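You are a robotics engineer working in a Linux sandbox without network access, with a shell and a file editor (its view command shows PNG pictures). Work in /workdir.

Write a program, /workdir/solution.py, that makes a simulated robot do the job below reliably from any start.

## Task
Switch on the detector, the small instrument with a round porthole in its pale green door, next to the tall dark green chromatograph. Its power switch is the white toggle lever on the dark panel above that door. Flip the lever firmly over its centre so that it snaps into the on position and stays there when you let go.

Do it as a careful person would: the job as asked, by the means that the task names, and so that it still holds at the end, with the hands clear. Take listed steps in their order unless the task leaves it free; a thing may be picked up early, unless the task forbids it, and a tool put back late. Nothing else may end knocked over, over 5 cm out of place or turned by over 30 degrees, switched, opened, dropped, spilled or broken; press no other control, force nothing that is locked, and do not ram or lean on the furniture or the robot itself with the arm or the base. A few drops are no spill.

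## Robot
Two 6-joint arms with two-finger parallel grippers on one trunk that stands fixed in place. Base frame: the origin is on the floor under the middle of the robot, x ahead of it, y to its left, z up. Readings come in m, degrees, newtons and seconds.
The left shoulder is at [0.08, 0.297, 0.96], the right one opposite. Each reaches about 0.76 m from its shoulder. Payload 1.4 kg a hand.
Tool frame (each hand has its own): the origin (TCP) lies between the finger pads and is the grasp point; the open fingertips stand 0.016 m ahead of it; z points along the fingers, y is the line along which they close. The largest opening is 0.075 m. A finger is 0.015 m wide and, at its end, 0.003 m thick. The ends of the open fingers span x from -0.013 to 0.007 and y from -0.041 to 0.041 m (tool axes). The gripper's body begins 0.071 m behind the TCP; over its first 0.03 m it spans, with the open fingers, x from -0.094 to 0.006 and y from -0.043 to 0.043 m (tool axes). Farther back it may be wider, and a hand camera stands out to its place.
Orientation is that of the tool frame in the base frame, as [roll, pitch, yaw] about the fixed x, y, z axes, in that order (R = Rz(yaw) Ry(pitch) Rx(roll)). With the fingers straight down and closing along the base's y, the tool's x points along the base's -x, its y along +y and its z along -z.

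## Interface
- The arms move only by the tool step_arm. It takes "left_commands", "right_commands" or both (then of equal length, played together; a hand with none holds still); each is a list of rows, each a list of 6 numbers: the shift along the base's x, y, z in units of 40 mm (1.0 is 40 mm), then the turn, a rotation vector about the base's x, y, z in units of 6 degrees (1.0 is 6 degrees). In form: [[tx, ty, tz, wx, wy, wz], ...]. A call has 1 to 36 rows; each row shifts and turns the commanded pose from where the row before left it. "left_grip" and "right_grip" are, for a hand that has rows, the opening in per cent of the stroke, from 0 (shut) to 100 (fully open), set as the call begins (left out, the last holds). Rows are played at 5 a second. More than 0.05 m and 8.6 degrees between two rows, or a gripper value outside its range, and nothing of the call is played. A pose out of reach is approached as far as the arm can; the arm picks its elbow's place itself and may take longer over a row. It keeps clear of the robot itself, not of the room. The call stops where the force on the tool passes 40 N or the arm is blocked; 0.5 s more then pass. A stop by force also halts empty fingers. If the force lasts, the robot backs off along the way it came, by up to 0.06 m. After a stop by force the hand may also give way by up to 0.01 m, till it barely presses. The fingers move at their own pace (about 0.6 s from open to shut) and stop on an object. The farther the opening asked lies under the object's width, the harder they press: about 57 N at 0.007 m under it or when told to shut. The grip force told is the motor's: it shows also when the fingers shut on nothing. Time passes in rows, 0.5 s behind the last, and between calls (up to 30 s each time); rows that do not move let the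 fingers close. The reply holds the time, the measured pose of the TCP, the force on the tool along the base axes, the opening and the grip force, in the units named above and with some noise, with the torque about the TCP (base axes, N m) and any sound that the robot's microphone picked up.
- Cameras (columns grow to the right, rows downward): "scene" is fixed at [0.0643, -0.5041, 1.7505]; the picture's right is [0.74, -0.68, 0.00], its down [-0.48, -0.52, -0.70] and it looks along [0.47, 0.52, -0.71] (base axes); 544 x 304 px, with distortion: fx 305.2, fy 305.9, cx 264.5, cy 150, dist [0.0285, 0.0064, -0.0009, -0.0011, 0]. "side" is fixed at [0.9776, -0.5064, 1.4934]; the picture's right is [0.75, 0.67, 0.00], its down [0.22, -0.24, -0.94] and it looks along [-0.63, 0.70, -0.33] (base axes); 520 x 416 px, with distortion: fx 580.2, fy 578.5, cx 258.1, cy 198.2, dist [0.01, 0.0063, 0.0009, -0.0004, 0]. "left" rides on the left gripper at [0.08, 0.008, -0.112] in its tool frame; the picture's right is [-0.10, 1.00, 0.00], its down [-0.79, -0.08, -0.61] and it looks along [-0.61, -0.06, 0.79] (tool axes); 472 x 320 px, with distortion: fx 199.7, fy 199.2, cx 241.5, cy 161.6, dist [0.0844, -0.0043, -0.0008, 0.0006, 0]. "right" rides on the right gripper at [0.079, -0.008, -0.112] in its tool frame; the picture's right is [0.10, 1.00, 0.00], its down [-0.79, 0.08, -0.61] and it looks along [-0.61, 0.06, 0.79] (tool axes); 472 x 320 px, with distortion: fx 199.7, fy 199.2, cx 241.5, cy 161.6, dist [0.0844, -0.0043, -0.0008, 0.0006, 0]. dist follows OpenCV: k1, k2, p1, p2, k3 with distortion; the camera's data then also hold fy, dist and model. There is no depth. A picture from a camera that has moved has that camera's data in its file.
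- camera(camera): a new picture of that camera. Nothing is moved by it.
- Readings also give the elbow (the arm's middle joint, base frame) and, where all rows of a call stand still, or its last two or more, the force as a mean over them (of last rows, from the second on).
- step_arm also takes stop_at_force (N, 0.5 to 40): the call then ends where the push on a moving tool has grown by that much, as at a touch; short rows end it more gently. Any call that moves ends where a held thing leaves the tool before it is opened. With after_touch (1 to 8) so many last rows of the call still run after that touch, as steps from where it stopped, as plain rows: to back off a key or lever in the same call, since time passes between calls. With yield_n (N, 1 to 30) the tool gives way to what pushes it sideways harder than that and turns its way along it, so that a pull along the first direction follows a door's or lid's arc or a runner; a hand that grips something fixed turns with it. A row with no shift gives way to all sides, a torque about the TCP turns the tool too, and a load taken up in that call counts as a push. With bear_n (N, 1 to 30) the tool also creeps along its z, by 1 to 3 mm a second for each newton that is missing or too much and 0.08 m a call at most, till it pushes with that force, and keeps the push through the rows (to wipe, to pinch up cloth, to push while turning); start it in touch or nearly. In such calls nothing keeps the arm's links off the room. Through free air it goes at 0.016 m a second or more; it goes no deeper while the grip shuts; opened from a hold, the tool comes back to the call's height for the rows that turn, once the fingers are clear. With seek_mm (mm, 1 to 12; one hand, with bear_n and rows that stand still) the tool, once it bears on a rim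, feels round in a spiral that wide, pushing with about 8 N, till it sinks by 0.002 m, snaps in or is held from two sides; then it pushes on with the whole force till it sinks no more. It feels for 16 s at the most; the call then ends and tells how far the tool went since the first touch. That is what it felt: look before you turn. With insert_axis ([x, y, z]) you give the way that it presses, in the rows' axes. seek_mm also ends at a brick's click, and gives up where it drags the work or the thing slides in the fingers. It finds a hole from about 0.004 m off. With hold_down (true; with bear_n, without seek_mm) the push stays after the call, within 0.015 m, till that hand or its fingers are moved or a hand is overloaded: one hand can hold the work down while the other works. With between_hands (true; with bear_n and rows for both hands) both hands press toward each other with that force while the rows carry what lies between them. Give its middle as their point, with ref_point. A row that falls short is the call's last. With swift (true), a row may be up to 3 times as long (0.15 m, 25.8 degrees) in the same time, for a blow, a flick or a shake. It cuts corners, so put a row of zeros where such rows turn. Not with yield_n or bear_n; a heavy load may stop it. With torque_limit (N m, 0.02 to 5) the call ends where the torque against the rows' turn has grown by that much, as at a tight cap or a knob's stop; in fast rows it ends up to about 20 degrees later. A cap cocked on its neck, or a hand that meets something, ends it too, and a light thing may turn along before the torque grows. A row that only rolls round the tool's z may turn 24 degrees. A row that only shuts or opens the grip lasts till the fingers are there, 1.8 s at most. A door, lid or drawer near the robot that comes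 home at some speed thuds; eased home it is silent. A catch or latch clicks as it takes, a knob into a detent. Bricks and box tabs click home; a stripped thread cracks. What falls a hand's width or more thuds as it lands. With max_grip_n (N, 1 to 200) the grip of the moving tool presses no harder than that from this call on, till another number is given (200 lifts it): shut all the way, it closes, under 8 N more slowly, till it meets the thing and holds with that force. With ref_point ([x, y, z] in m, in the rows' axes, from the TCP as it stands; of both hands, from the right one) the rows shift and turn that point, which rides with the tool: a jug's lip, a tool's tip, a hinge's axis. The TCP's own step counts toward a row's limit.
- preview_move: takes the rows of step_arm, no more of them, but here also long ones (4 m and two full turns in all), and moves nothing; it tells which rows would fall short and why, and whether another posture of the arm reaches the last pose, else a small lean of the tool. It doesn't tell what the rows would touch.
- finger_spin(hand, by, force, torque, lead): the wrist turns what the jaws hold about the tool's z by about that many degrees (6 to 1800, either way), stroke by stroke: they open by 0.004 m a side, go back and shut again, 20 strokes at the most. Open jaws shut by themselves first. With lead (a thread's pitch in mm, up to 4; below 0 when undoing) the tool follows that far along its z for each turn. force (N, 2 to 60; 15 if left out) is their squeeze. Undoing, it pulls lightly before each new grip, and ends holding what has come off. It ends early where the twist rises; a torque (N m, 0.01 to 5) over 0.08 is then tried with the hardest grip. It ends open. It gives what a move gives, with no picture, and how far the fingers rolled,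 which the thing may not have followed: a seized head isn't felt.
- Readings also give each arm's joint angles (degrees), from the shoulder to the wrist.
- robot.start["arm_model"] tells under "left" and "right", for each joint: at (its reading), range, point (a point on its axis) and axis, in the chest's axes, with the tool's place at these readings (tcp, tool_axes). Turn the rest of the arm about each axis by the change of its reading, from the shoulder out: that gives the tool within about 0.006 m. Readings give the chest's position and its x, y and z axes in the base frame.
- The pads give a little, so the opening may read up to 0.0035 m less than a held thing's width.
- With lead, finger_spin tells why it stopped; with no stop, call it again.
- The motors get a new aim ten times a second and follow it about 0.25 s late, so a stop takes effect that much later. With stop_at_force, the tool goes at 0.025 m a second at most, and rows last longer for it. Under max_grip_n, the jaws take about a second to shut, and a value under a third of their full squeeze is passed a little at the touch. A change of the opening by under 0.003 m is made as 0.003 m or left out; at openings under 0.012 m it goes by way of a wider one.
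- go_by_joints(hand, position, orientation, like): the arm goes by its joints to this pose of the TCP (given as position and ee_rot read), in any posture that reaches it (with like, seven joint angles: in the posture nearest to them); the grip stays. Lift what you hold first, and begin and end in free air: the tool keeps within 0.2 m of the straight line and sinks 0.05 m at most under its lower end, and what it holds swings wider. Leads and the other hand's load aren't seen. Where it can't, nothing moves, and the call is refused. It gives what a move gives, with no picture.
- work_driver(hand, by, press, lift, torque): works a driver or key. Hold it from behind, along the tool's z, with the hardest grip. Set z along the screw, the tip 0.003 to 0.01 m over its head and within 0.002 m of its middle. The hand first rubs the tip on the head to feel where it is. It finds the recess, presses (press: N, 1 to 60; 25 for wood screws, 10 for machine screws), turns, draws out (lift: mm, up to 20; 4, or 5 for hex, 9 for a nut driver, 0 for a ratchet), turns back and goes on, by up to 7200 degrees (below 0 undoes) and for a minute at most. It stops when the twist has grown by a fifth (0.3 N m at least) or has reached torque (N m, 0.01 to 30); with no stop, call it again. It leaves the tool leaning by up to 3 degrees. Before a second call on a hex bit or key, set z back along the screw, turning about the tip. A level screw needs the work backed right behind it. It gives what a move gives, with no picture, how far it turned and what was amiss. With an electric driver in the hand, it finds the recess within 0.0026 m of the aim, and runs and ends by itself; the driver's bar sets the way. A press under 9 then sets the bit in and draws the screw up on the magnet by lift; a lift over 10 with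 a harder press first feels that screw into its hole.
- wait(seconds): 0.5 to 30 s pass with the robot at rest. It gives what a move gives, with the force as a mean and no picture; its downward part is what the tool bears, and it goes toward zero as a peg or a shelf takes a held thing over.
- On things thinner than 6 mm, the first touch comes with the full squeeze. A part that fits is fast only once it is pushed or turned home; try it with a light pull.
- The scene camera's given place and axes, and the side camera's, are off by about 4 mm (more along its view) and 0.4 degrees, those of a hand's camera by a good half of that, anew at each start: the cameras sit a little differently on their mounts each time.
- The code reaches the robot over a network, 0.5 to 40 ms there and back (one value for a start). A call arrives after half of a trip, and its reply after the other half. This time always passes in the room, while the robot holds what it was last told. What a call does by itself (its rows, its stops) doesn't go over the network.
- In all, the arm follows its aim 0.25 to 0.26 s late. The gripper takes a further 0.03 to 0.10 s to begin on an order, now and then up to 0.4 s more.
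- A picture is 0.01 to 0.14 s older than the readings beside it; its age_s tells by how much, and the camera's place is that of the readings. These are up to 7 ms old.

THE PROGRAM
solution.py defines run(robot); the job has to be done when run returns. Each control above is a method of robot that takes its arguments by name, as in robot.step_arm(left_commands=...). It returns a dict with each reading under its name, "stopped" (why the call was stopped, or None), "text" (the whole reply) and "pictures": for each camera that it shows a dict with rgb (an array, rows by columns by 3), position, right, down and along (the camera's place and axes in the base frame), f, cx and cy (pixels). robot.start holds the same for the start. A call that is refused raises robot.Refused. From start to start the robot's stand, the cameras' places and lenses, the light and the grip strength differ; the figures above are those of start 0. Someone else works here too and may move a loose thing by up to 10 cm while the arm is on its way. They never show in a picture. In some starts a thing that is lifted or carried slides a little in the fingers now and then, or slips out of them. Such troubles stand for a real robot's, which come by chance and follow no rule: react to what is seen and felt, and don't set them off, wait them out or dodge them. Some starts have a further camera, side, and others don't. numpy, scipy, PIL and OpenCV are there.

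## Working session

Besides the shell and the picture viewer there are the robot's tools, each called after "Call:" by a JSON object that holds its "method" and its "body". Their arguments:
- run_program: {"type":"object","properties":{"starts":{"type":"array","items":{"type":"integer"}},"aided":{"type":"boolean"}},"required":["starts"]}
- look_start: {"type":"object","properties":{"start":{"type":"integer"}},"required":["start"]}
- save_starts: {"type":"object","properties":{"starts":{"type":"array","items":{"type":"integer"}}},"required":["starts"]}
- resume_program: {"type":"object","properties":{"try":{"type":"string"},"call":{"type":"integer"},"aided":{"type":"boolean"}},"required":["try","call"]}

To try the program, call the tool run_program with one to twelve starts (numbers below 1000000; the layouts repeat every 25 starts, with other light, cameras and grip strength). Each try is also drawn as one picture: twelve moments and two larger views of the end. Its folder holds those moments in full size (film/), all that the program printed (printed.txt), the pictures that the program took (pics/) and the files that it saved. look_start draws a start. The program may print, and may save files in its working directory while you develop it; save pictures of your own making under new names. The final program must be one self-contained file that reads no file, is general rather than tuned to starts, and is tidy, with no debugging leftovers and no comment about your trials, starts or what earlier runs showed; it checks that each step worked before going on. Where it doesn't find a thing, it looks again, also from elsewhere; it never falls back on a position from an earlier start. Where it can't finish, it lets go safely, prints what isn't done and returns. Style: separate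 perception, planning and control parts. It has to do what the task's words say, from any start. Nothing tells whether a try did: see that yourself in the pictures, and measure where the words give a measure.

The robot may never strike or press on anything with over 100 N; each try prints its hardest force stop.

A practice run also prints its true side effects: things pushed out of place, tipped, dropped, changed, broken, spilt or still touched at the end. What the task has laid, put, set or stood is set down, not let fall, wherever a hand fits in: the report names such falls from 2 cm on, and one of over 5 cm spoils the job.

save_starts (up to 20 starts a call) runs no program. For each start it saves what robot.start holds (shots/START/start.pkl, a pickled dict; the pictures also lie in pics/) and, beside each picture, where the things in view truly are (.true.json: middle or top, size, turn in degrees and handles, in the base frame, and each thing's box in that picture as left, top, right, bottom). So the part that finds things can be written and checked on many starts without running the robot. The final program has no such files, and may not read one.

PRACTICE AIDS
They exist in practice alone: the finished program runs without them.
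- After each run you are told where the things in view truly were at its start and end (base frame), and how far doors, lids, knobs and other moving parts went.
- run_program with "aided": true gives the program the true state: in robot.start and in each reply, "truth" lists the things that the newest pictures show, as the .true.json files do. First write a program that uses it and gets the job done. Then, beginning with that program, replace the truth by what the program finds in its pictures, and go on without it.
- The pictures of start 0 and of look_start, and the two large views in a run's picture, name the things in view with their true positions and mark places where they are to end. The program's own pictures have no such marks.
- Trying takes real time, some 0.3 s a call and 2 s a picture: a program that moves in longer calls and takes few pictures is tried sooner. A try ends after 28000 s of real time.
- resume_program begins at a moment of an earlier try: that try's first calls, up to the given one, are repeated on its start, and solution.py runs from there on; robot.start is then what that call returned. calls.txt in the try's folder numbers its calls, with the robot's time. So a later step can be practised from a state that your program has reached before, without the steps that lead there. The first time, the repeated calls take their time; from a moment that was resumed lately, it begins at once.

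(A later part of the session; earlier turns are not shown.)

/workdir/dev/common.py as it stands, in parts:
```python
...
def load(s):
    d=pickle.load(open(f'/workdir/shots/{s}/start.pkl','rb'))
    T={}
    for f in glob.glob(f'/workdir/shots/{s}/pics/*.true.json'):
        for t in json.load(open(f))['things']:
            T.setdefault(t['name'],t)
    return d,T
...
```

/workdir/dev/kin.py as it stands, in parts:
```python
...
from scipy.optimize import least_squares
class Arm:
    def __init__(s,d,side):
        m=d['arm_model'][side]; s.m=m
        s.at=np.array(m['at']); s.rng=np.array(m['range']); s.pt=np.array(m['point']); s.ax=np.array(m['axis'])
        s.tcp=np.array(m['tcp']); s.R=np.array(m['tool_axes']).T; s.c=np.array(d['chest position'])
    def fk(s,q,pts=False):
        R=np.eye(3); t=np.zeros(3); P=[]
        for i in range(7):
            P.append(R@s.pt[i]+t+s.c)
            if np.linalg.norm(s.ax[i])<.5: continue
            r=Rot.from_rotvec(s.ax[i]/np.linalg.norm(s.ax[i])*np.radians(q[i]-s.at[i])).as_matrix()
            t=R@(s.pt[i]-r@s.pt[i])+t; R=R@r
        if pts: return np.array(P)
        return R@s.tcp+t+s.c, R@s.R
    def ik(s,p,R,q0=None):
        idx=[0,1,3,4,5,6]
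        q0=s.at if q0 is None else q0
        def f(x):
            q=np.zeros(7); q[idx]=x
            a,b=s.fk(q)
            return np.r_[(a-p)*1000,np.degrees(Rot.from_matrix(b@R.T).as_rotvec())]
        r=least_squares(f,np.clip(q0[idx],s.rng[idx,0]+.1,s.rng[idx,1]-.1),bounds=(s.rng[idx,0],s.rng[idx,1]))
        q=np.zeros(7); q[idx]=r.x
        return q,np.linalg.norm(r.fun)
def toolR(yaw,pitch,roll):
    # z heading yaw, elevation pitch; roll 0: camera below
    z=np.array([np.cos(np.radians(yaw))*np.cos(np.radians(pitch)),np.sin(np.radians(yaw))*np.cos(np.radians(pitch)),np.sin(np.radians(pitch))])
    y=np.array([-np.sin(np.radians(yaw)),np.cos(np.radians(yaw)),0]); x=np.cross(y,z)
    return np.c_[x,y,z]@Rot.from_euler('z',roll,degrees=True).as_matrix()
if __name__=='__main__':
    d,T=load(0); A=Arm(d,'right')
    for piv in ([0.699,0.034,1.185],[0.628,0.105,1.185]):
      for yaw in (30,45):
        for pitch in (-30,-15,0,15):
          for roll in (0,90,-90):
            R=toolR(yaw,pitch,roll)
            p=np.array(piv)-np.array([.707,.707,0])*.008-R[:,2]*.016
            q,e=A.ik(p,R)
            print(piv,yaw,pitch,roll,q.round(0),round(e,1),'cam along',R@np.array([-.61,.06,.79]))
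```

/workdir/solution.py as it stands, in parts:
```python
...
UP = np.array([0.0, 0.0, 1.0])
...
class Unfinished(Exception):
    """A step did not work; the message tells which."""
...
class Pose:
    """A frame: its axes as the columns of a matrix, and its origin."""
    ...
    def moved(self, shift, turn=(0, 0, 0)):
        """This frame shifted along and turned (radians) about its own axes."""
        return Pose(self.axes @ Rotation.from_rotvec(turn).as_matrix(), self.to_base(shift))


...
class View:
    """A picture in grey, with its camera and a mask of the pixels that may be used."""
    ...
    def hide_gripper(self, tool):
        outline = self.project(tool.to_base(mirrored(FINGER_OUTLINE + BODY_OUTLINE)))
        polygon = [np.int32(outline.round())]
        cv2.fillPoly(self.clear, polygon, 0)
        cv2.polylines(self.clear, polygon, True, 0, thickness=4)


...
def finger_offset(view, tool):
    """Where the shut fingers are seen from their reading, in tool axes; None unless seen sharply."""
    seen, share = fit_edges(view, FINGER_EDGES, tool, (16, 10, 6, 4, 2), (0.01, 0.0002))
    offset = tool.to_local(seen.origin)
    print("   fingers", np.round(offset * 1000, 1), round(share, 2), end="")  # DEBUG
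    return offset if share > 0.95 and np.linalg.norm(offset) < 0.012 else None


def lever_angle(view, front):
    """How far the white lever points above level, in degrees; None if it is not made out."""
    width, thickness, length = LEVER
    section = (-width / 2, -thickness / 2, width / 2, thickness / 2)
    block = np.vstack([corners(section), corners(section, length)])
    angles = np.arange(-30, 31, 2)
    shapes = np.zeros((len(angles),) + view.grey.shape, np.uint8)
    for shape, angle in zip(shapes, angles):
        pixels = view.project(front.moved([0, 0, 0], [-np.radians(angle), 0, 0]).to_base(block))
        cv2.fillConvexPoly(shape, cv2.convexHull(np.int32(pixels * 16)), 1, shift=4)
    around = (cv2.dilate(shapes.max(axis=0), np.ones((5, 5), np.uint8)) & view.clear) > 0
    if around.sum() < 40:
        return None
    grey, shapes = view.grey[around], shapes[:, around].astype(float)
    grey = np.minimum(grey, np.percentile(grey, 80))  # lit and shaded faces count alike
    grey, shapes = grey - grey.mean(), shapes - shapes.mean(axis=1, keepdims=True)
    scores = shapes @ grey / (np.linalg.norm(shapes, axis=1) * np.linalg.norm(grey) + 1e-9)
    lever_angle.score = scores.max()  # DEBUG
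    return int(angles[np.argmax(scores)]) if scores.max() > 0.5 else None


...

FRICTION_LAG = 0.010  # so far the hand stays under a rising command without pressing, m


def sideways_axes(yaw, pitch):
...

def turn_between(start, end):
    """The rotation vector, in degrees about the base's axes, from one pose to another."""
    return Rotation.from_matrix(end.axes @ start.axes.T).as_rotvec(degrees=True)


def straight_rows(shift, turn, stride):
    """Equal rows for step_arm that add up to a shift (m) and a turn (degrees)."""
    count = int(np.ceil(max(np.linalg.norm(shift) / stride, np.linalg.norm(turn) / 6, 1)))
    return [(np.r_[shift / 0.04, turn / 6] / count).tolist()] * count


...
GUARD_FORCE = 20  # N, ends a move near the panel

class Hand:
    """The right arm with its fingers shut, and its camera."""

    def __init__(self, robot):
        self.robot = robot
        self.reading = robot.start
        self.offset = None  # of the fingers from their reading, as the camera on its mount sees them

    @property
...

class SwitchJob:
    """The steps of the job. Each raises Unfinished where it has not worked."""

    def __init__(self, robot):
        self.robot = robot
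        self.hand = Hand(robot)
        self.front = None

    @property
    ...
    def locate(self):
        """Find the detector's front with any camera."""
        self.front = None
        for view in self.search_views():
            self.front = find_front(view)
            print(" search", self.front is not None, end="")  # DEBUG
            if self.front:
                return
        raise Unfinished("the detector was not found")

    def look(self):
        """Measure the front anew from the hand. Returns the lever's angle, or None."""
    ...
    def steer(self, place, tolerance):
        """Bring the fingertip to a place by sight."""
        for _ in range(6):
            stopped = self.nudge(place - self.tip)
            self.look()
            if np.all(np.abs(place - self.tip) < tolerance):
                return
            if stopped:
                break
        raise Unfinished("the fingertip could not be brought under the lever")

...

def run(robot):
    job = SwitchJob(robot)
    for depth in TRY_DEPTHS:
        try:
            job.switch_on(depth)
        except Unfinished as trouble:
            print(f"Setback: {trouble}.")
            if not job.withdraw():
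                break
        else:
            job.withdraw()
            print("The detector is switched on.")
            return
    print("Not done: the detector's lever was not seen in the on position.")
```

View /workdir/runs/007_start7/film.png

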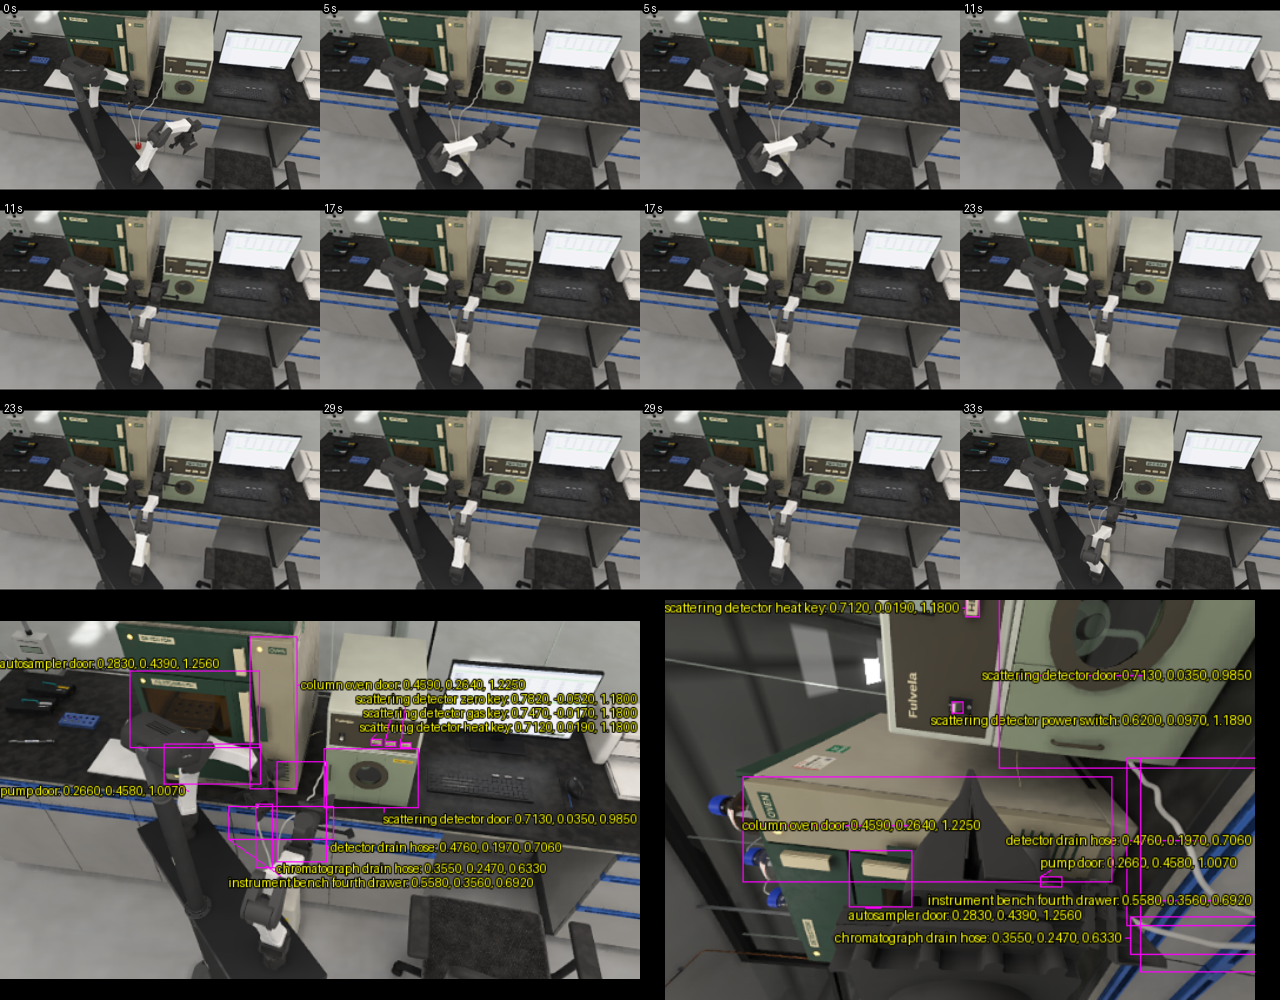

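Call:
{"method": "look_start", "body": {"start": 7}}

```text
time: 0.0
left_position: [0.3162, 0.2329, 0.8667]
left_ee_rot: [-178.1, 4.8, 178.3]
left_wrist_force: [0.3, -1.0, 0.6]
left_moment: [0.23, -0.23, -0.06]
left_grip_width: 0.0749
left_grip_force: 0.0
left_joint angles: [12.3, 8.7, 0.0, 121.2, 45.0, 89.0, 10.6]
left_elbow: [0.119, 0.287, 1.221]
right_position: [0.3978, -0.3028, 0.8847]
right_ee_rot: [-179.6, 0.2, -180.0]
right_wrist_force: [0.0, -0.5, -0.2]
right_moment: [-0.03, 0.0, 0.04]
right_grip_width: 0.0749
right_grip_force: 0.1
right_joint angles: [-0.3, 26.8, 0.0, 93.2, 59.8, 90.4, -0.3]
right_elbow: [0.199, -0.3012, 1.1961]
chest position: [0.0001, -0.0002, 0.9599]
chest axes: [[1.0, 0.0, 0.0001], [0.0, 1.0, 0.0001], [-0.0001, -0.0001, 1.0]]
pictures: runs/008_start7/pics/000_scene.png, runs/008_start7/pics/000_right.png, runs/008_start7/pics/000_left.png, runs/008_start7/pics/000_side.png
```

```bash
cd /workdir; ls shots/7 shots/7/pics; cat dev/common.py; python3 - <<'E'
import pickle,numpy as np,json,glob
for s in range(40):
    d=pickle.load(open(f'shots/{s}/start.pkl','rb'))
    t=json.load(open(glob.glob(f'shots/{s}/pics/*scene*.true.json')[0]))
    if s==0: print(json.dumps(t)[:3000])
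    print(s, d['left_position'], d['left_ee_rot'], d['left_wrist_force'], d['left_elbow'], d['right_position'])
E
```

```text
shots/7:
pics
start.pkl

shots/7/pics:
000_left.json
000_left.png
000_left.true.json
000_right.json
000_right.png
000_right.true.json
000_scene.json
000_scene.png
000_scene.true.json
000_side.json
000_side.png
000_side.true.json
import pickle, json, numpy as np, cv2, os, glob
np.set_printoptions(precision=3, suppress=True, linewidth=200)
def load(s):
    d=pickle.load(open(f'/workdir/shots/{s}/start.pkl','rb'))
    T={}
    for f in glob.glob(f'/workdir/shots/{s}/pics/*.true.json'):
        for t in json.load(open(f))['things']:
            T.setdefault(t['name'],t)
    return d,T
SW='scattering detector power switch'
{"time_s": 0.0, "things": [{"name": "scattering detector power switch", "centre": [0.691, 0.026, 1.181], "handles": [[0.686, 0.021, 1.179]], "moves": "turns", "axis": [-0.71, 0.71, 0.0], "pivot": [0.699, 0.034, 1.185], "now": -0.0, "shut_open": [0.0, 36.0], "box": [296, 92, 300, 100]}, {"name": "pump door", "centre": [0.337, 0.387, 1.008], "handles": [[0.44, 0.25, 1.008]], "moves": "turns", "axis": [0.0, 0.0, -1.0], "pivot": [0.178, 0.529, 0.85], "now": 0.0, "shut_open": [0.0, 110.0], "box": [91, 110, 215, 154]}, {"name": "autosampler door", "centre": [0.353, 0.368, 1.256], "handles": [[0.44, 0.25, 1.246]], "moves": "turns", "axis": [0.0, 0.0, -1.0], "pivot": [0.178, 0.529, 0.85], "now": 0.0, "shut_open": [0.0, 110.0], "box": [42, 27, 208, 113]}, {"name": "chromatograph power switch", "centre": [0.248, 0.469, 0.885], "handles": [[0.243, 0.463, 0.887]], "moves": "turns", "axis": [-0.71, 0.71, 0.0], "pivot": [0.256, 0.477, 0.881], "now": 36.0, "shut_open": [0.0, 36.0]}, {"name": "column oven door", "centre": [0.53, 0.194, 1.225], "handles":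 [[0.486, 0.204, 1.225]], "moves": "turns", "axis": [0.0, 0.0, 1.0], "pivot": [0.57, 0.137, 0.85], "now": 0.0, "shut_open": [0.0, 95.0], "box": [188, -8, 250, 155]}, {"name": "chromatograph drain hose", "centre": [0.426, 0.175, 0.636], "corners": [[0.467, 0.243, 0.885], [0.467, 0.243, 0.885], [0.414, 0.114, 0.364], [0.414, 0.114, 0.364]], "top_z": 0.888, "box": [209, 157, 230, 239]}, {"name": "detector drain hose", "centre": [0.546, 0.127, 0.706], "corners": [[0.815, 0.245, 0.87], [0.432, 0.097, 0.361], [0.432, 0.097, 0.361], [0.815, 0.245, 0.87]], "top_z": 0.871, "box": [234, 122, 277, 230]}]}
0 [0.3, 0.2458, 1.0338] [-172.7, 27.6, -178.1] [0.3, -0.6, 0.9] [-0.0152, 0.313, 1.206] [0.3935, -0.2972, 0.8845]
1 [0.2999, 0.2456, 1.0339] [-172.7, 27.6, -178.1] [-0.6, -0.4, -0.7] [-0.0149, 0.3133, 1.2061] [0.3949, -0.3003, 0.8844]
2 [0.2992, 0.2441, 1.0336] [-172.1, 27.4, -178.2] [-0.7, 1.1, -1.0] [-0.015, 0.3129, 1.2059] [0.397, -0.3031, 0.8843]
3 [0.3003, 0.2464, 1.0344] [-172.8, 27.9, -178.0] [0.7, -0.1, 0.4] [-0.015, 0.3132, 1.2061] [0.3972, -0.2994, 0.8842]
4 [0.3001, 0.2435, 0.8689] [-179.5, 0.2, 179.9] [-0.6, 0.3, 0.6] [0.1211, 0.288, 1.221] [0.3989, -0.2995, 0.8847]
5 [0.2974, 0.2445, 1.0325] [-172.3, 26.8, -178.4] [0.9, 0.2, -0.9] [-0.0141, 0.313, 1.2062] [0.3974, -0.3011, 0.8844]
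6 [0.2995, 0.2457, 1.034] [-172.8, 27.6, -178.1] [0.8, 0.1, 0.0] [-0.0149, 0.3131, 1.206] [0.3992, -0.2975, 0.8847]
7 [0.3162, 0.2329, 0.8667] [-178.1, 4.8, 178.3] [0.3, -1.0, 0.6] [0.119, 0.287, 1.221] [0.3978, -0.3028, 0.8847]
8 [0.301, 0.2426, 0.8597] [-179.7, 0.7, 179.6] [-0.4, -0.9, -0.6] [0.1238, 0.287, 1.2199] [0.3968, -0.2997, 0.8845]
9 [0.3004, 0.2459, 1.0342] [-172.7, 27.8, -178.1] [-0.5, 0.5, 0.1] [-0.0149, 0.3131, 1.2061] [0.3967, -0.2969, 0.8843]
10 [0.3, 0.242, 1.0349] [-172.1, 27.8, -178.5] [0.0, 0.1, 0.1] [-0.0148, 0.313, 1.2061] [0.3985, -0.3008, 0.8844]
11 [0.3, 0.2465, 1.033] [-173.0, 27.4, -178.0] [0.7, 0.1, -1.2] [-0.0139, 0.313, 1.206] [0.3938, -0.2975, 0.8843]
12 [0.3004, 0.2456, 1.0345] [-172.7, 27.8, -178.1] [-0.3, 1.2, -0.4] [-0.0149, 0.3131, 1.206] [0.3979, -0.2984, 0.8836]
13 [0.2992, 0.2443, 1.0332] [-172.1, 27.2, -178.1] [-0.1, -0.3, 0.7] [-0.0139, 0.313, 1.2062] [0.3941, -0.3027, 0.8846]
14 [0.301, 0.2415, 0.8605] [-179.4, 0.6, 179.5] [0.2, 0.1, 0.1] [0.1242, 0.287, 1.2199] [0.3965, -0.3027, 0.8843]
15 [0.3, 0.2438, 0.8695] [-179.6, 0.3, -179.9] [0.0, 0.0, -0.3] [0.1199, 0.2881, 1.221] [0.3979, -0.2991, 0.8846]
16 [0.2998, 0.243, 0.8744] [-179.6, 0.3, -179.7] [-0.9, -0.2, -0.4] [0.1181, 0.289, 1.2211] [0.3935, -0.3016, 0.8842]
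17 [0.3003, 0.2449, 0.8726] [179.7, 0.4, 179.7] [0.5, -0.2, -0.1] [0.1189, 0.288, 1.221] [0.3979, -0.2977, 0.8845]
18 [0.3008, 0.2455, 0.8719] [179.9, 0.5, 180.0] [0.0, 0.1, -0.7] [0.119, 0.289, 1.2209] [0.3961, -0.2998, 0.8845]
19 [0.3012, 0.243, 0.861] [-179.4, 0.5, 179.9] [0.3, 0.1, 0.6] [0.1239, 0.2871, 1.2202] [0.3936, -0.2977, 0.8843]
20 [0.3006, 0.2432, 0.8747] [-179.6, 0.4, -179.7] [-0.1, 0.6, -0.7] [0.1178, 0.2888, 1.221] [0.3965, -0.3031, 0.8841]
21 [0.2995, 0.2444, 0.8728] [-179.7, 0.2, -179.9] [-0.8, 1.1, 0.0] [0.1191, 0.289, 1.2211] [0.3975, -0.3021, 0.8844]
22 [0.298, 0.2414, 0.8666] [-179.5, -0.2, 179.4] [-0.7, -0.4, -0.2] [0.1219, 0.287, 1.2199] [0.397, -0.3031, 0.8842]
23 [0.3005, 0.2449, 0.8676] [-179.9, 0.3, -179.9] [0.0, 0.0, 0.6] [0.1209, 0.2879, 1.2209] [0.3961, -0.3002, 0.8839]
24 [0.2997, 0.2439, 1.0346] [-172.1, 27.7, -178.1] [1.0, 0.7, -0.2] [-0.0151, 0.3129, 1.2058] [0.397, -0.2992, 0.8841]
25 [0.2997, 0.2459, 1.034] [-172.7, 27.6, -178.1] [0.1, 0.0, -0.6] [-0.0149, 0.3132, 1.2061] [0.3935, -0.2975, 0.8843]
26 [0.2991, 0.244, 1.0337] [-172.1, 27.4, -178.1] [-0.5, 0.4, -0.4] [-0.015, 0.3132, 1.2061] [0.3965, -0.301, 0.8848]
27 [0.2991, 0.2439, 1.0338] [-172.1, 27.4, -178.1] [-0.8, -0.2, 0.0] [-0.015, 0.3132, 1.2059] [0.3968, -0.3032, 0.8842]
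28 [0.3003, 0.2459, 1.0343] [-172.7, 27.8, -178.0] [0.3, 0.4, 1.6] [-0.015, 0.3129, 1.206] [0.3974, -0.2977, 0.8844]
29 [0.2991, 0.2419, 0.8689] [-179.6, 0.1, 179.5] [-0.4, 1.1, 0.4] [0.1207, 0.2878, 1.2212] [0.3993, -0.3027, 0.8844]
30 [0.2973, 0.2445, 1.0326] [-172.3, 26.8, -178.4] [-0.5, 0.2, -0.3] [-0.0139, 0.3131, 1.2059] [0.3972, -0.3013, 0.8843]
31 [0.2997, 0.2452, 1.0338] [-172.5, 27.5, -178.1] [-0.5, 0.2, -0.7] [-0.0149, 0.3131, 1.2061] [0.3987, -0.3007, 0.8844]
32 [0.3022, 0.2427, 0.863] [179.7, 1.5, 179.7] [0.6, -1.3, 0.6] [0.1208, 0.287, 1.2209] [0.3979, -0.2975, 0.8847]
33 [0.3022, 0.2411, 0.8611] [-179.2, 0.9, 179.7] [-0.7, -0.6, 0.3] [0.1241, 0.287, 1.2201] [0.3967, -0.3004, 0.8843]
34 [0.3004, 0.2458, 1.0339] [-172.8, 27.7, -178.1] [0.4, 0.4, -0.4] [-0.0152, 0.313, 1.2061] [0.3967, -0.3006, 0.8846]
35 [0.2994, 0.2438, 1.0347] [-172.1, 27.7, -178.3] [0.3, 0.6, -0.1] [-0.015, 0.313, 1.206] [0.3981, -0.2994, 0.8849]
36 [0.2998, 0.2448, 1.0339] [-172.3, 27.5, -177.9] [0.4, 0.8, -0.9] [-0.0151, 0.3129, 1.2059] [0.3961, -0.3004, 0.8845]
37 [0.3001, 0.2456, 1.0342] [-172.7, 27.7, -178.1] [-0.5, 0.2, 0.1] [-0.0149, 0.313, 1.2061] [0.3976, -0.2972, 0.883]
38 [0.2997, 0.2469, 1.0333] [-173.0, 27.5, -178.1] [-0.1, 0.2, 0.0] [-0.014, 0.3131, 1.2059] [0.3937, -0.2992, 0.8844]
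39 [0.3012, 0.2443, 0.8608] [179.8, 0.7, 179.5] [-1.0, -0.2, 0.0] [0.1239, 0.2871, 1.2201] [0.3971, -0.2981, 0.8843]
```

```bash
cd /workdir; python3 - <<'E'
import cv2,numpy as np
rows=[]
for s in (7,4,32,8):
    ims=[]
    for c in ('left','side','scene'):
        import os
        f=f'shots/{s}/pics/000_{c}.png'
        im=cv2.imread(f) if os.path.exists(f) else np.zeros((320,472,3),np.uint8)
        if c=='scene': im=im[70:230,100:330]
        if c=='side': im=im[150:416,100:420] if os.path.exists(f) else im
        im=cv2.resize(im,(560,380),interpolation=cv2.INTER_CUBIC)
        cv2.putText(im,f'{s} {c}',(5,20),0,0.7,(0,255,255),2)
        ims.append(im)
    rows.append(np.hstack(ims))
cv2.imwrite('dev/left_m.png',np.vstack(rows))
E
cat runs/007_start7/printed.txt | tail -30
```

```text
step [ 42.   3. 215.] elbow 138.3 [1. 1. 0.]     fingers [ 26.5  -1.9 -40.2] 0.28 search True
step [ -3. 231.  63.] elbow 135.3 [-3. -3. -1.]     fingers [-2.9  1.6  6.7] 0.78   tip [ -3.4 -35.7 249.7] -20 0.86
step [101.  97.  14.] elbow 102.9 [-4. -4. -2.]     fingers [-2.5  1.7  6.7] 0.99   tip [-1.000e-01 -1.350e+01  1.041e+02] -18 0.87
step [39. 38. -9.] elbow 87.3 [-5. -5. -1.]     tip [  0.  -20.6  48.8] -16 0.84
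step [ 8.  8. -3.] elbow 84.5 [-6. -5. -2.]     tip [  0.1 -24.7  38.3] -16 0.81
step [21. 22.  1.] elbow 72.6 [-6. -6. -1.]     tip [  0.9 -23.3   7.9] -16 0.79
step [-7. -6. 22.] elbow 72.2 [ 1.  0. -3.]     tip [ -0.5 -23.2   9.3] -16 0.82
step [-5. -6. 22.] elbow 72.0 [ 2.  2. -3.]     tip [ -1.2 -13.4  13.5] -14 0.86
step [-2. -3. 17.] elbow 71.1 [-0. -0. -5.]  click   tip [-1.3 -1.6 15.6] 20 0.76
step [  0.   0. -28.] elbow 76.0 [6. 5. 1.]     tip [-1.7 -2.7 19.9] 20 0.7
step [-29. -28.   0.] elbow 88.6 [6. 5. 1.]     tip [-4.2 -1.7 60.6] 22 0.74
step [ 11.   5. -22.] elbow 88.7 [-5. -3. -0.]     tip [  0.7 -13.5  55.5] 22 0.72
step [-138. -136.  -18.] elbow 137.1 [ 2.  2. -0.]  The detector is switched on.
```

View /workdir/dev/left_m.png

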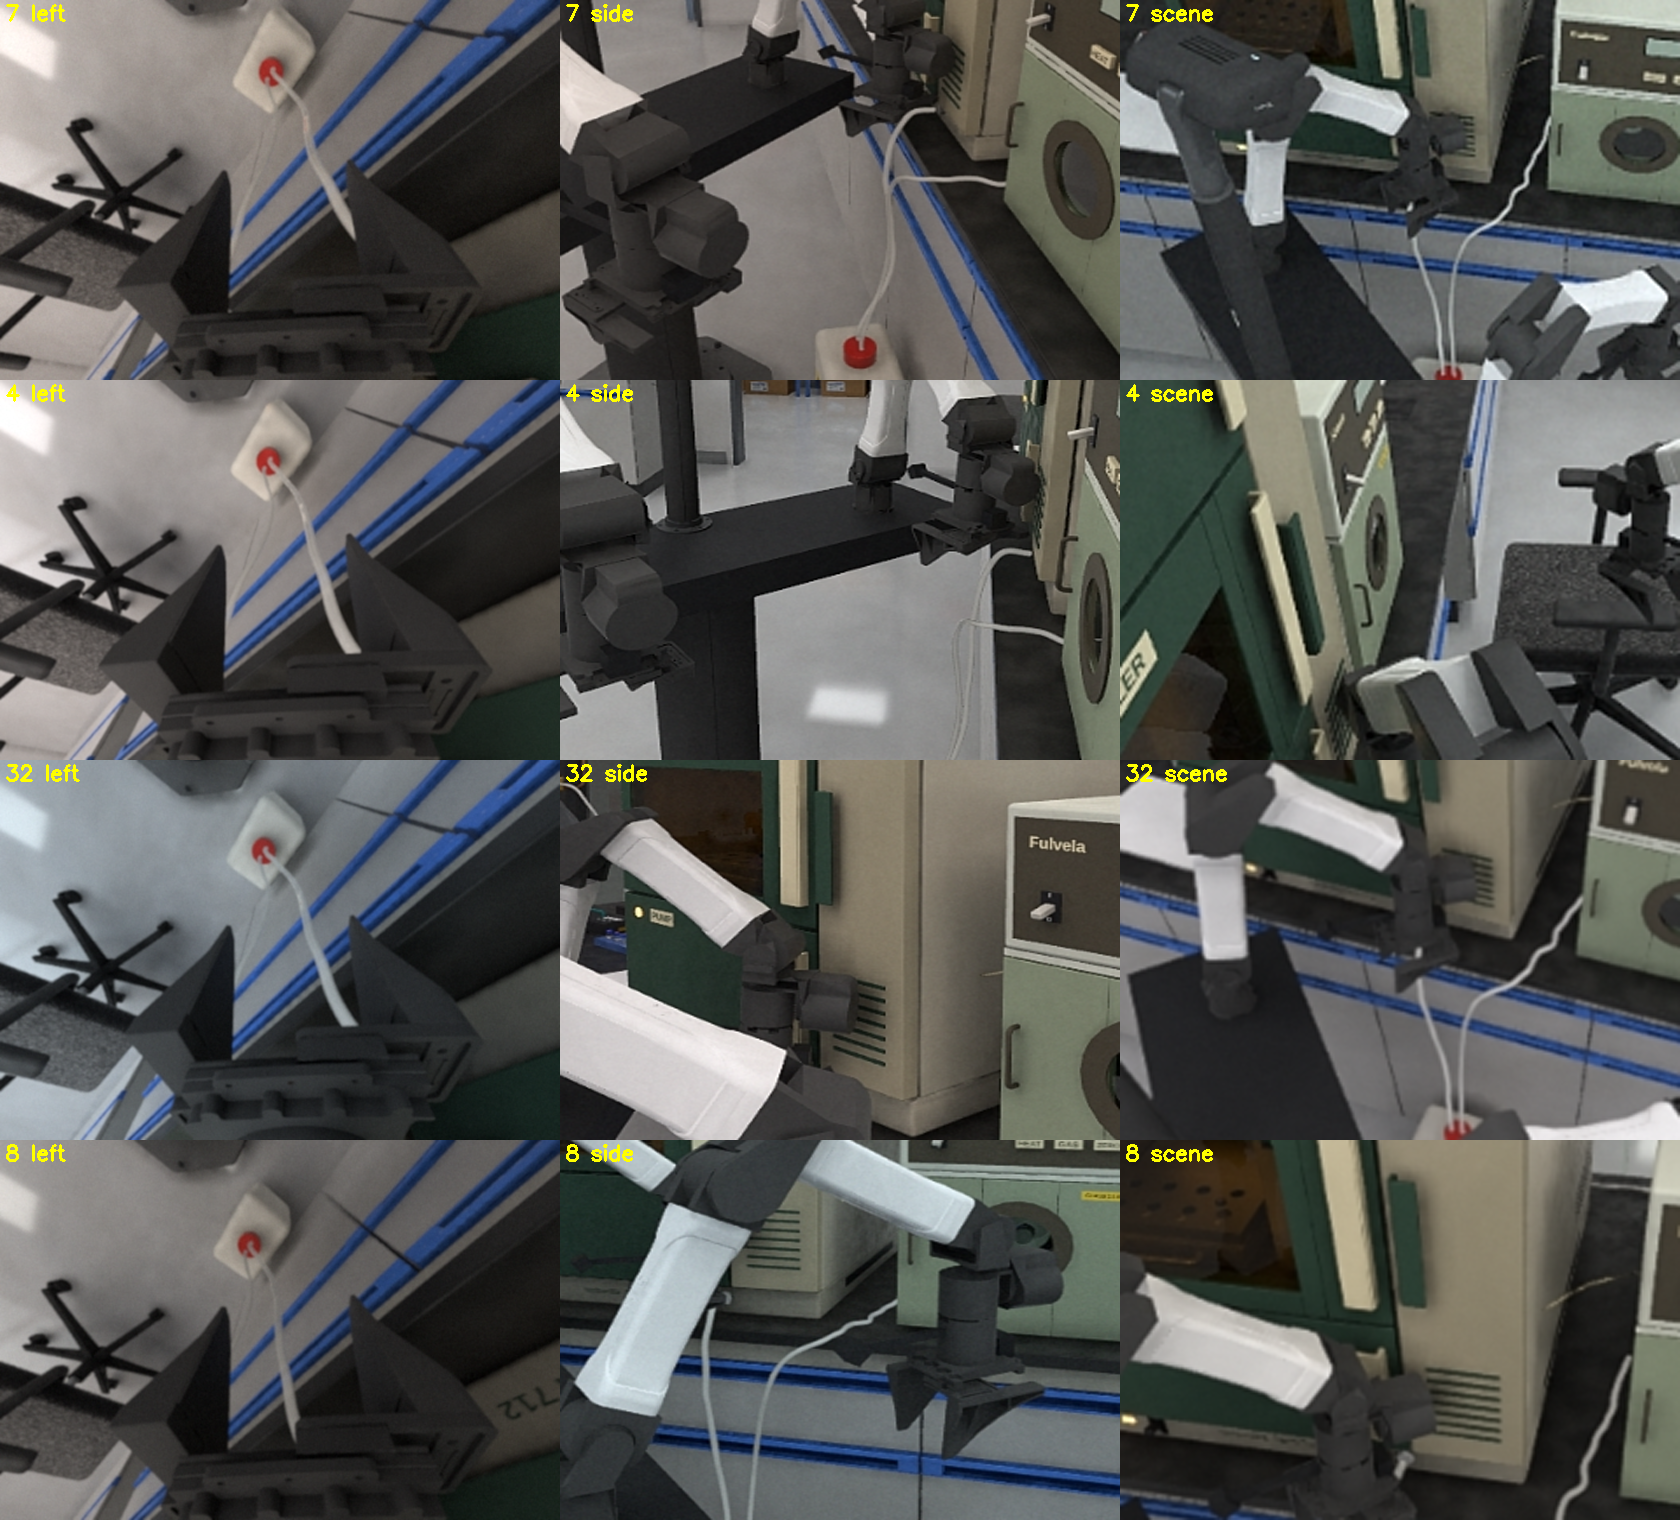

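```bash
cd /workdir; cp solution.py dev/v_before_left.py; python3 - <<'E'
s=open('solution.py').read()

s=s.replace('''FRICTION_LAG = 0.010  # so far the hand stays under a rising command without pressing, m
''','''FRICTION_LAG = 0.010  # so far the hand stays under a rising command without pressing, m
TUCK_IN, TUCK_UP = 0.06, 0.04  # the idle hand's way toward the trunk, m
''')

s=s.replace('''def turn_between(start, end):''','''def tuck_shift(position):
    """The shift that takes a hand up and in toward the trunk, off what stands or hangs ahead."""
    inward = -position * [1, 1, 0]
    return TUCK_IN * inward / np.linalg.norm(inward) + TUCK_UP * UP


def turn_between(start, end):''')

old=s[s.index('class Hand:'):s.index('class SwitchJob:')]
new='''class Arm:
    """One arm, moved in straight lines. A grip of None leaves its fingers as they are."""

    def __init__(self, robot, side, grip=None):
        self.robot, self.side = robot, side
        self.grip = {} if grip is None else {f"{side}_grip": grip}
        self.reading = robot.start

    @property
    def tool(self):
        axes = Rotation.from_euler("xyz", self.reading[f"{self.side}_ee_rot"], degrees=True).as_matrix()
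        return Pose(axes, np.array(self.reading[f"{self.side}_position"], float))

    def step(self, shift, turn=np.zeros(3), guarded=False):
        """Shift and turn the command, then settle. Returns why the move was stopped, or None."""
        rows = straight_rows(shift, turn, 0.004 if guarded else 0.02)
        guard = {"stop_at_force": GUARD_FORCE} if guarded else {}
        for first in range(0, len(rows), 34):
            commands = {f"{self.side}_commands": rows[first:first + 34] + [[0.0] * 6] * 2}
            try:
                self.reading = self.robot.step_arm(**commands, **self.grip, **guard)
            except self.robot.Refused as refusal:
                raise Unfinished(f"a move was refused ({refusal})") from refusal
            r = self.reading  # DEBUG
            if self.side == "left": print(r["text"])  # DEBUG
            if self.reading["stopped"]:
                break
        return self.reading["stopped"]

    def go(self, pose):
        """Travel through free air to a pose."""
        stopped = self.step(pose.origin - self.tool.origin, turn_between(self.tool, pose))
        if stopped:
            raise Unfinished(f"the arm was stopped on its way ({stopped})")
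        if np.linalg.norm(pose.origin - self.tool.origin) > 0.04:
            raise Unfinished("the arm fell short of its place")


class Hand(Arm):
    """The right arm with its fingers shut, and its camera."""

    def __init__(self, robot):
        super().__init__(robot, "right", grip=0)
        self.offset = None  # of the fingers from their reading, as the camera on its mount sees them

    @property
    def tool(self):
        return super().tool if self.offset is None else super().tool.moved(self.offset)

    def view(self):
        """A new picture. The first one that shows the fingers sharply also gives their offset."""
        view = View(self.robot.camera(camera=self.side)["pictures"][self.side])
        if self.offset is None:
            self.offset = finger_offset(view, self.tool)
        view.hide_gripper(self.tool)
        return view


def tuck_in(arm):
    """Draw an idle arm clear of the instruments and their hoses. Returns whether that worked."""
    start = arm.tool.origin
    try:
        arm.step(tuck_shift(start), guarded=True)
    except Unfinished:
        return False
    return np.linalg.norm(arm.tool.origin - start) > TUCK_IN / 2


'''
s=s.replace(old,new)
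s=s.replace('''def run(robot):
    job = SwitchJob(robot)
''','''def run(robot):
    if not tuck_in(Arm(robot, "left")):
        print("The left hand could not be drawn back.")
    robot.camera(camera="left")  # DEBUG
    job = SwitchJob(robot)
''')
import re
s='\n'.join(l for l in s.split('\n') if not (l.endswith('# DEBUG') and ('"   fingers"' in l or 'lever_angle.score' in l or '" search"' in l or l.strip().startswith('self.look()'))))
open('solution.py','w').write(s)
E
grep -n DEBUG solution.py; python3 -c "import solution"
```

```text
388:            r = self.reading  # DEBUG
389:            if self.side == "left": print(r["text"])  # DEBUG
563:    robot.camera(camera="left")  # DEBUG
```

Call:
{"method": "run_program", "body": {"starts": [7,0,8]}}

```text
start 7: the program ran to its end; ended at 38 s after 25 calls; force stops 0; side effects: none; picture: runs/009_start7/film.png
truly, at the start (base frame, m): scattering detector power switch middle [0.62, 0.097, 1.181], turned to -0.0 degrees (shut 0.0, open 36.0); detector drain hose middle [0.476, 0.197, 0.706]; chromatograph drain hose middle [0.359, 0.245, 0.633]; pump door middle [0.266, 0.458, 1.007], turned to 0.0 degrees (shut 0.0, open 110.0); instrument bench fourth drawer middle [0.558, 0.356, 0.692], slid to 0.0 (shut 0.0, open 0.38); column oven door middle [0.459, 0.264, 1.225], turned to -0.0 degrees (shut 0.0, open 95.0); autosampler door middle [0.283, 0.439, 1.256], turned to 0.0 degrees (shut 0.0, open 110.0)
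truly, at the end (base frame, m): scattering detector power switch middle [0.62, 0.097, 1.189], turned to 36.0 degrees (shut 0.0, open 36.0); pump door middle [0.266, 0.458, 1.007], turned to 0.0 degrees (shut 0.0, open 110.0); detector drain hose middle [0.476, 0.197, 0.706]; chromatograph drain hose middle [0.355, 0.247, 0.635]; scattering detector heat key middle [0.712, 0.019, 1.18], slid to -0.0 (shut 0.0, open 0.002); scattering detector gas key middle [0.747, -0.017, 1.18], slid to -0.0 (shut 0.0, open 0.002); scattering detector door middle [0.713, 0.035, 0.985], turned to 0.0 degrees (shut 0.0, open 100.0); scattering detector zero key middle [0.782, -0.052, 1.18], slid to -0.0 (shut 0.0, open 0.002); column oven door middle [0.459, 0.264, 1.225], turned to -0.0 degrees (shut 0.0, open 95.0); instrument bench fourth drawer middle [0.558, 0.356, 0.692], slid to 0.0 (shut 0.0, open 0.38); autosampler door middle [0.283, 0.439, 1.256], turned to 0.0 degrees (shut 0.0, open 110.0)
truly, parts that move: scattering detector power switch turns from 0 (shut) to 36 (open) degrees: -0 at the start, -0 to 36 on the way, 36 at the end; pump door turns from 0 (shut) to 110 (open) degrees: 0 at the start, 0 to 0 on the way, 0 at the end; instrument bench fourth drawer slides from 0 (shut) to 380 (open) mm: 0 at the start, 0 to 0 on the way, 0 at the end; column oven door turns from 0 (shut) to 95 (open) degrees: -0 at the start, -0 to -0 on the way, -0 at the end; autosampler door turns from 0 (shut) to 110 (open) degrees: 0 at the start, 0 to 0 on the way, 0 at the end; scattering detector gas key slides from 0 (shut) to 2 (open) mm: -0 at the start, -0 to -0 on the way, -0 at the end; scattering detector heat key slides from 0 (shut) to 2 (open) mm: -0 at the start, -0 to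 -0 on the way, -0 at the end; scattering detector zero key slides from 0 (shut) to 2 (open) mm: -0 at the start, -0 to -0 on the way, -0 at the end
time: 4.7
left_position: [0.2705, 0.1961, 0.906]
left_ee_rot: [-177.8, 4.7, 178.3]
left_wrist_force: [3.4, 0.4, 0.1]
left_mean force: [2.79, 0.24, -0.7]
left_moment: [-0.05, -0.02, -0.06]
left_grip_width: 0.0749
left_grip_force: 0.1
left_joint angles: [22.3, -1.5, 0.0, 122.6, 53.8, 89.6, 20.4]
left_elbow: [0.0721, 0.2951, 1.2239]
right_position: [0.3978, -0.3031, 0.8847]
right_ee_rot: [-179.6, 0.2, -180.0]
right_wrist_force: [0.7, 0.0, 0.1]
right_mean force: [0.03, 0.0, -0.26]
right_moment: [0.03, 0.01, 0.02]
right_grip_width: 0.0749
right_grip_force: 0.1
right_joint angles: [-0.3, 26.8, 0.0, 93.2, 59.8, 90.4, -0.3]
right_elbow: [0.199, -0.3012, 1.1961]
left joints allow a turn about the tool's z of: [150.0, -100.0]
chest position: [0.0001, -0.0001, 0.9599]
chest axes: [[1.0, 0.0, 0.0], [0.0, 1.0, 0.0], [0.0, 0.0, 1.0]]
The detector is switched on.

start 0: the program ran to its end; ended at 41 s after 27 calls; force stops 0; side effects: none; picture: runs/009_start0/film.png
truly, at the start (base frame, m): scattering detector power switch middle [0.691, 0.026, 1.181], turned to -0.0 degrees (shut 0.0, open 36.0); pump door middle [0.337, 0.387, 1.008], turned to 0.0 degrees (shut 0.0, open 110.0); autosampler door middle [0.353, 0.368, 1.256], turned to 0.0 degrees (shut 0.0, open 110.0); chromatograph power switch middle [0.248, 0.469, 0.885], turned to 36.0 degrees (shut 0.0, open 36.0); column oven door middle [0.53, 0.194, 1.225], turned to 0.0 degrees (shut 0.0, open 95.0); chromatograph drain hose middle [0.426, 0.175, 0.636]; detector drain hose middle [0.546, 0.127, 0.706]
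truly, at the end (base frame, m): scattering detector power switch middle [0.691, 0.026, 1.189], turned to 36.0 degrees (shut 0.0, open 36.0); pump door middle [0.337, 0.387, 1.008], turned to 0.0 degrees (shut 0.0, open 110.0); autosampler door middle [0.353, 0.368, 1.256], turned to 0.0 degrees (shut 0.0, open 110.0); scattering detector heat key middle [0.782, -0.052, 1.18], slid to -0.0 (shut 0.0, open 0.002); scattering detector gas key middle [0.818, -0.087, 1.18], slid to -0.0 (shut 0.0, open 0.002); column oven door middle [0.53, 0.194, 1.225], turned to 0.0 degrees (shut 0.0, open 95.0); chromatograph power switch middle [0.248, 0.469, 0.885], turned to 36.0 degrees (shut 0.0, open 36.0); scattering detector door middle [0.784, -0.036, 0.985], turned to 0.0 degrees (shut 0.0, open 100.0); scattering detector zero key middle [0.853, -0.123, 1.18], slid to -0.0 (shut 0.0, open 0.002); ultraviolet detector door middle [0.337, 0.387, 1.464], turned to 0.0 degrees (shut 0.0, open 110.0)
truly, parts that move: scattering detector power switch turns from 0 (shut) to 36 (open) degrees: -0 at the start, -0 to 36 on the way, 36 at the end; pump door turns from 0 (shut) to 110 (open) degrees: 0 at the start, 0 to 0 on the way, 0 at the end; autosampler door turns from 0 (shut) to 110 (open) degrees: 0 at the start, 0 to 0 on the way, 0 at the end; chromatograph power switch turns from 0 (shut) to 36 (open) degrees: 36 at the start, 36 to 36 on the way, 36 at the end; column oven door turns from 0 (shut) to 95 (open) degrees: 0 at the start, 0 to 0 on the way, 0 at the end; ultraviolet detector door turns from 0 (shut) to 110 (open) degrees: 0 at the start, 0 to 0 on the way, 0 at the end; scattering detector heat key slides from 0 (shut) to 2 (open) mm: -0 at the start,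 -0 to -0 on the way, -0 at the end; scattering detector gas key slides from 0 (shut) to 2 (open) mm: -0 at the start, -0 to -0 on the way, -0 at the end
time: 4.7
left_position: [0.2554, 0.2069, 1.0703]
left_ee_rot: [-172.8, 27.3, -178.4]
left_wrist_force: [0.4, 0.2, -0.5]
left_mean force: [0.31, 0.82, -2.65]
left_moment: [-0.01, -0.03, 0.0]
left_grip_width: 0.075
left_grip_force: 0.0
left_joint angles: [24.9, -24.7, 0.0, 104.5, 72.6, 95.2, 23.5]
left_elbow: [-0.0221, 0.3379, 1.1999]
right_position: [0.3935, -0.297, 0.8845]
right_ee_rot: [179.6, -0.9, -179.4]
right_wrist_force: [0.4, -0.3, 0.5]
right_mean force: [-0.07, 0.16, -0.12]
right_moment: [0.03, 0.01, 0.0]
right_grip_width: 0.075
right_grip_force: 0.0
right_joint angles: [0.3, 26.9, 0.0, 93.3, 60.7, 89.6, -0.3]
right_elbow: [0.199, -0.299, 1.1949]
left joints allow a turn about the tool's z of: [160.0, -100.0]
chest position: [-0.0, 0.0, 0.9599]
chest axes: [[1.0, 0.0, 0.0], [0.0, 1.0, 0.0], [0.0, 0.0, 1.0]]
The detector is switched on.

start 8: the program ran to its end; ended at 38 s after 25 calls; force stops 0; side effects: none; picture: runs/009_start8/film.png
truly, at the start (base frame, m): scattering detector power switch middle [0.656, 0.062, 1.181], turned to -0.0 degrees (shut 0.0, open 36.0); pump door middle [0.301, 0.422, 1.008], turned to -0.0 degrees (shut 0.0, open 110.0); chromatograph drain hose middle [0.391, 0.211, 0.636]; detector drain hose middle [0.511, 0.162, 0.706]; chromatograph power switch middle [0.213, 0.504, 0.885], turned to 36.0 degrees (shut 0.0, open 36.0); instrument bench fourth drawer middle [0.593, 0.32, 0.692], slid to 0.0 (shut 0.0, open 0.38); column oven door middle [0.495, 0.229, 1.225], turned to 0.0 degrees (shut 0.0, open 95.0); instrument bench third drawer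 middle [0.282, 0.632, 0.692], slid to 0.0 (shut 0.0, open 0.38); autosampler door middle [0.318, 0.404, 1.256], turned to 0.0 degrees (shut 0.0, open 110.0)
truly, at the end (base frame, m): scattering detector power switch middle [0.656, 0.062, 1.189], turned to 36.0 degrees (shut 0.0, open 36.0); pump door middle [0.301, 0.422, 1.008], turned to -0.0 degrees (shut 0.0, open 110.0); scattering detector heat key middle [0.747, -0.017, 1.18], slid to -0.0 (shut 0.0, open 0.002); chromatograph drain hose middle [0.391, 0.211, 0.636]; chromatograph power switch middle [0.213, 0.504, 0.885], turned to 36.0 degrees (shut 0.0, open 36.0); scattering detector gas key middle [0.782, -0.052, 1.18], slid to -0.0 (shut 0.0, open 0.002); detector drain hose middle [0.511, 0.162, 0.706]; scattering detector door middle [0.748, -0.001, 0.985], turned to 0.0 degrees (shut 0.0, open 100.0); scattering detector zero key middle [0.818, -0.087, 1.18], slid to -0.0 (shut 0.0, open 0.002); column oven door middle [0.495, 0.229, 1.225], turned to 0.0 degrees (shut 0.0, open 95.0); instrument bench fourth drawer middle [0.593, 0.32, 0.692], slid to 0.0 (shut 0.0, open 0.38); autosampler door middle [0.318, 0.404, 1.256], turned to 0.0 degrees (shut 0.0, open 110.0)
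truly, parts that move: scattering detector power switch turns from 0 (shut) to 36 (open) degrees: -0 at the start, -0 to 36 on the way, 36 at the end; pump door turns from 0 (shut) to 110 (open) degrees: -0 at the start, -0 to -0 on the way, -0 at the end; chromatograph power switch turns from 0 (shut) to 36 (open) degrees: 36 at the start, 36 to 36 on the way, 36 at the end; instrument bench fourth drawer slides from 0 (shut) to 380 (open) mm: 0 at the start, 0 to 0 on the way, 0 at the end; column oven door turns from 0 (shut) to 95 (open) degrees: 0 at the start, 0 to 0 on the way, 0 at the end; instrument bench third drawer slides from 0 (shut) to 380 (open) mm: 0 at the start, 0 to 0 on the way, 0 at the end; autosampler door turns from 0 (shut) to 110 (open) degrees: 0 at the start, 0 to 0 on the way, 0 at the end; scattering detector heat key slides from 0 (shut) to 2 (open) mm: -0 at the start, -0 to -0 on the way, -0 at the end
time: 4.7
left_position: [0.2563, 0.2035, 0.8988]
left_ee_rot: [-179.5, 0.7, 179.5]
left_wrist_force: [3.1, -0.4, 0.8]
left_mean force: [3.54, -0.27, -0.16]
left_moment: [-0.05, -0.02, -0.06]
left_grip_width: 0.075
left_grip_force: 0.0
left_joint angles: [21.8, -0.5, 0.0, 123.8, 55.9, 89.8, 21.3]
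left_elbow: [0.0758, 0.293, 1.224]
right_position: [0.3968, -0.2995, 0.8845]
right_ee_rot: [-179.7, 0.0, -179.4]
right_wrist_force: [-0.3, 0.4, -1.2]
right_mean force: [0.5, -0.02, -0.02]
right_moment: [0.01, 0.02, -0.04]
right_grip_width: 0.075
right_grip_force: 0.1
right_joint angles: [0.2, 26.7, 0.0, 93.4, 59.9, 90.3, -0.3]
right_elbow: [0.199, -0.2991, 1.196]
left joints allow a turn about the tool's z of: [150.0, -100.0]
chest position: [0.0001, 0.0, 0.9599]
chest axes: [[1.0, 0.0, 0.0], [0.0, 1.0, 0.0], [0.0, 0.0, 1.0]]
The detector is switched on.
```

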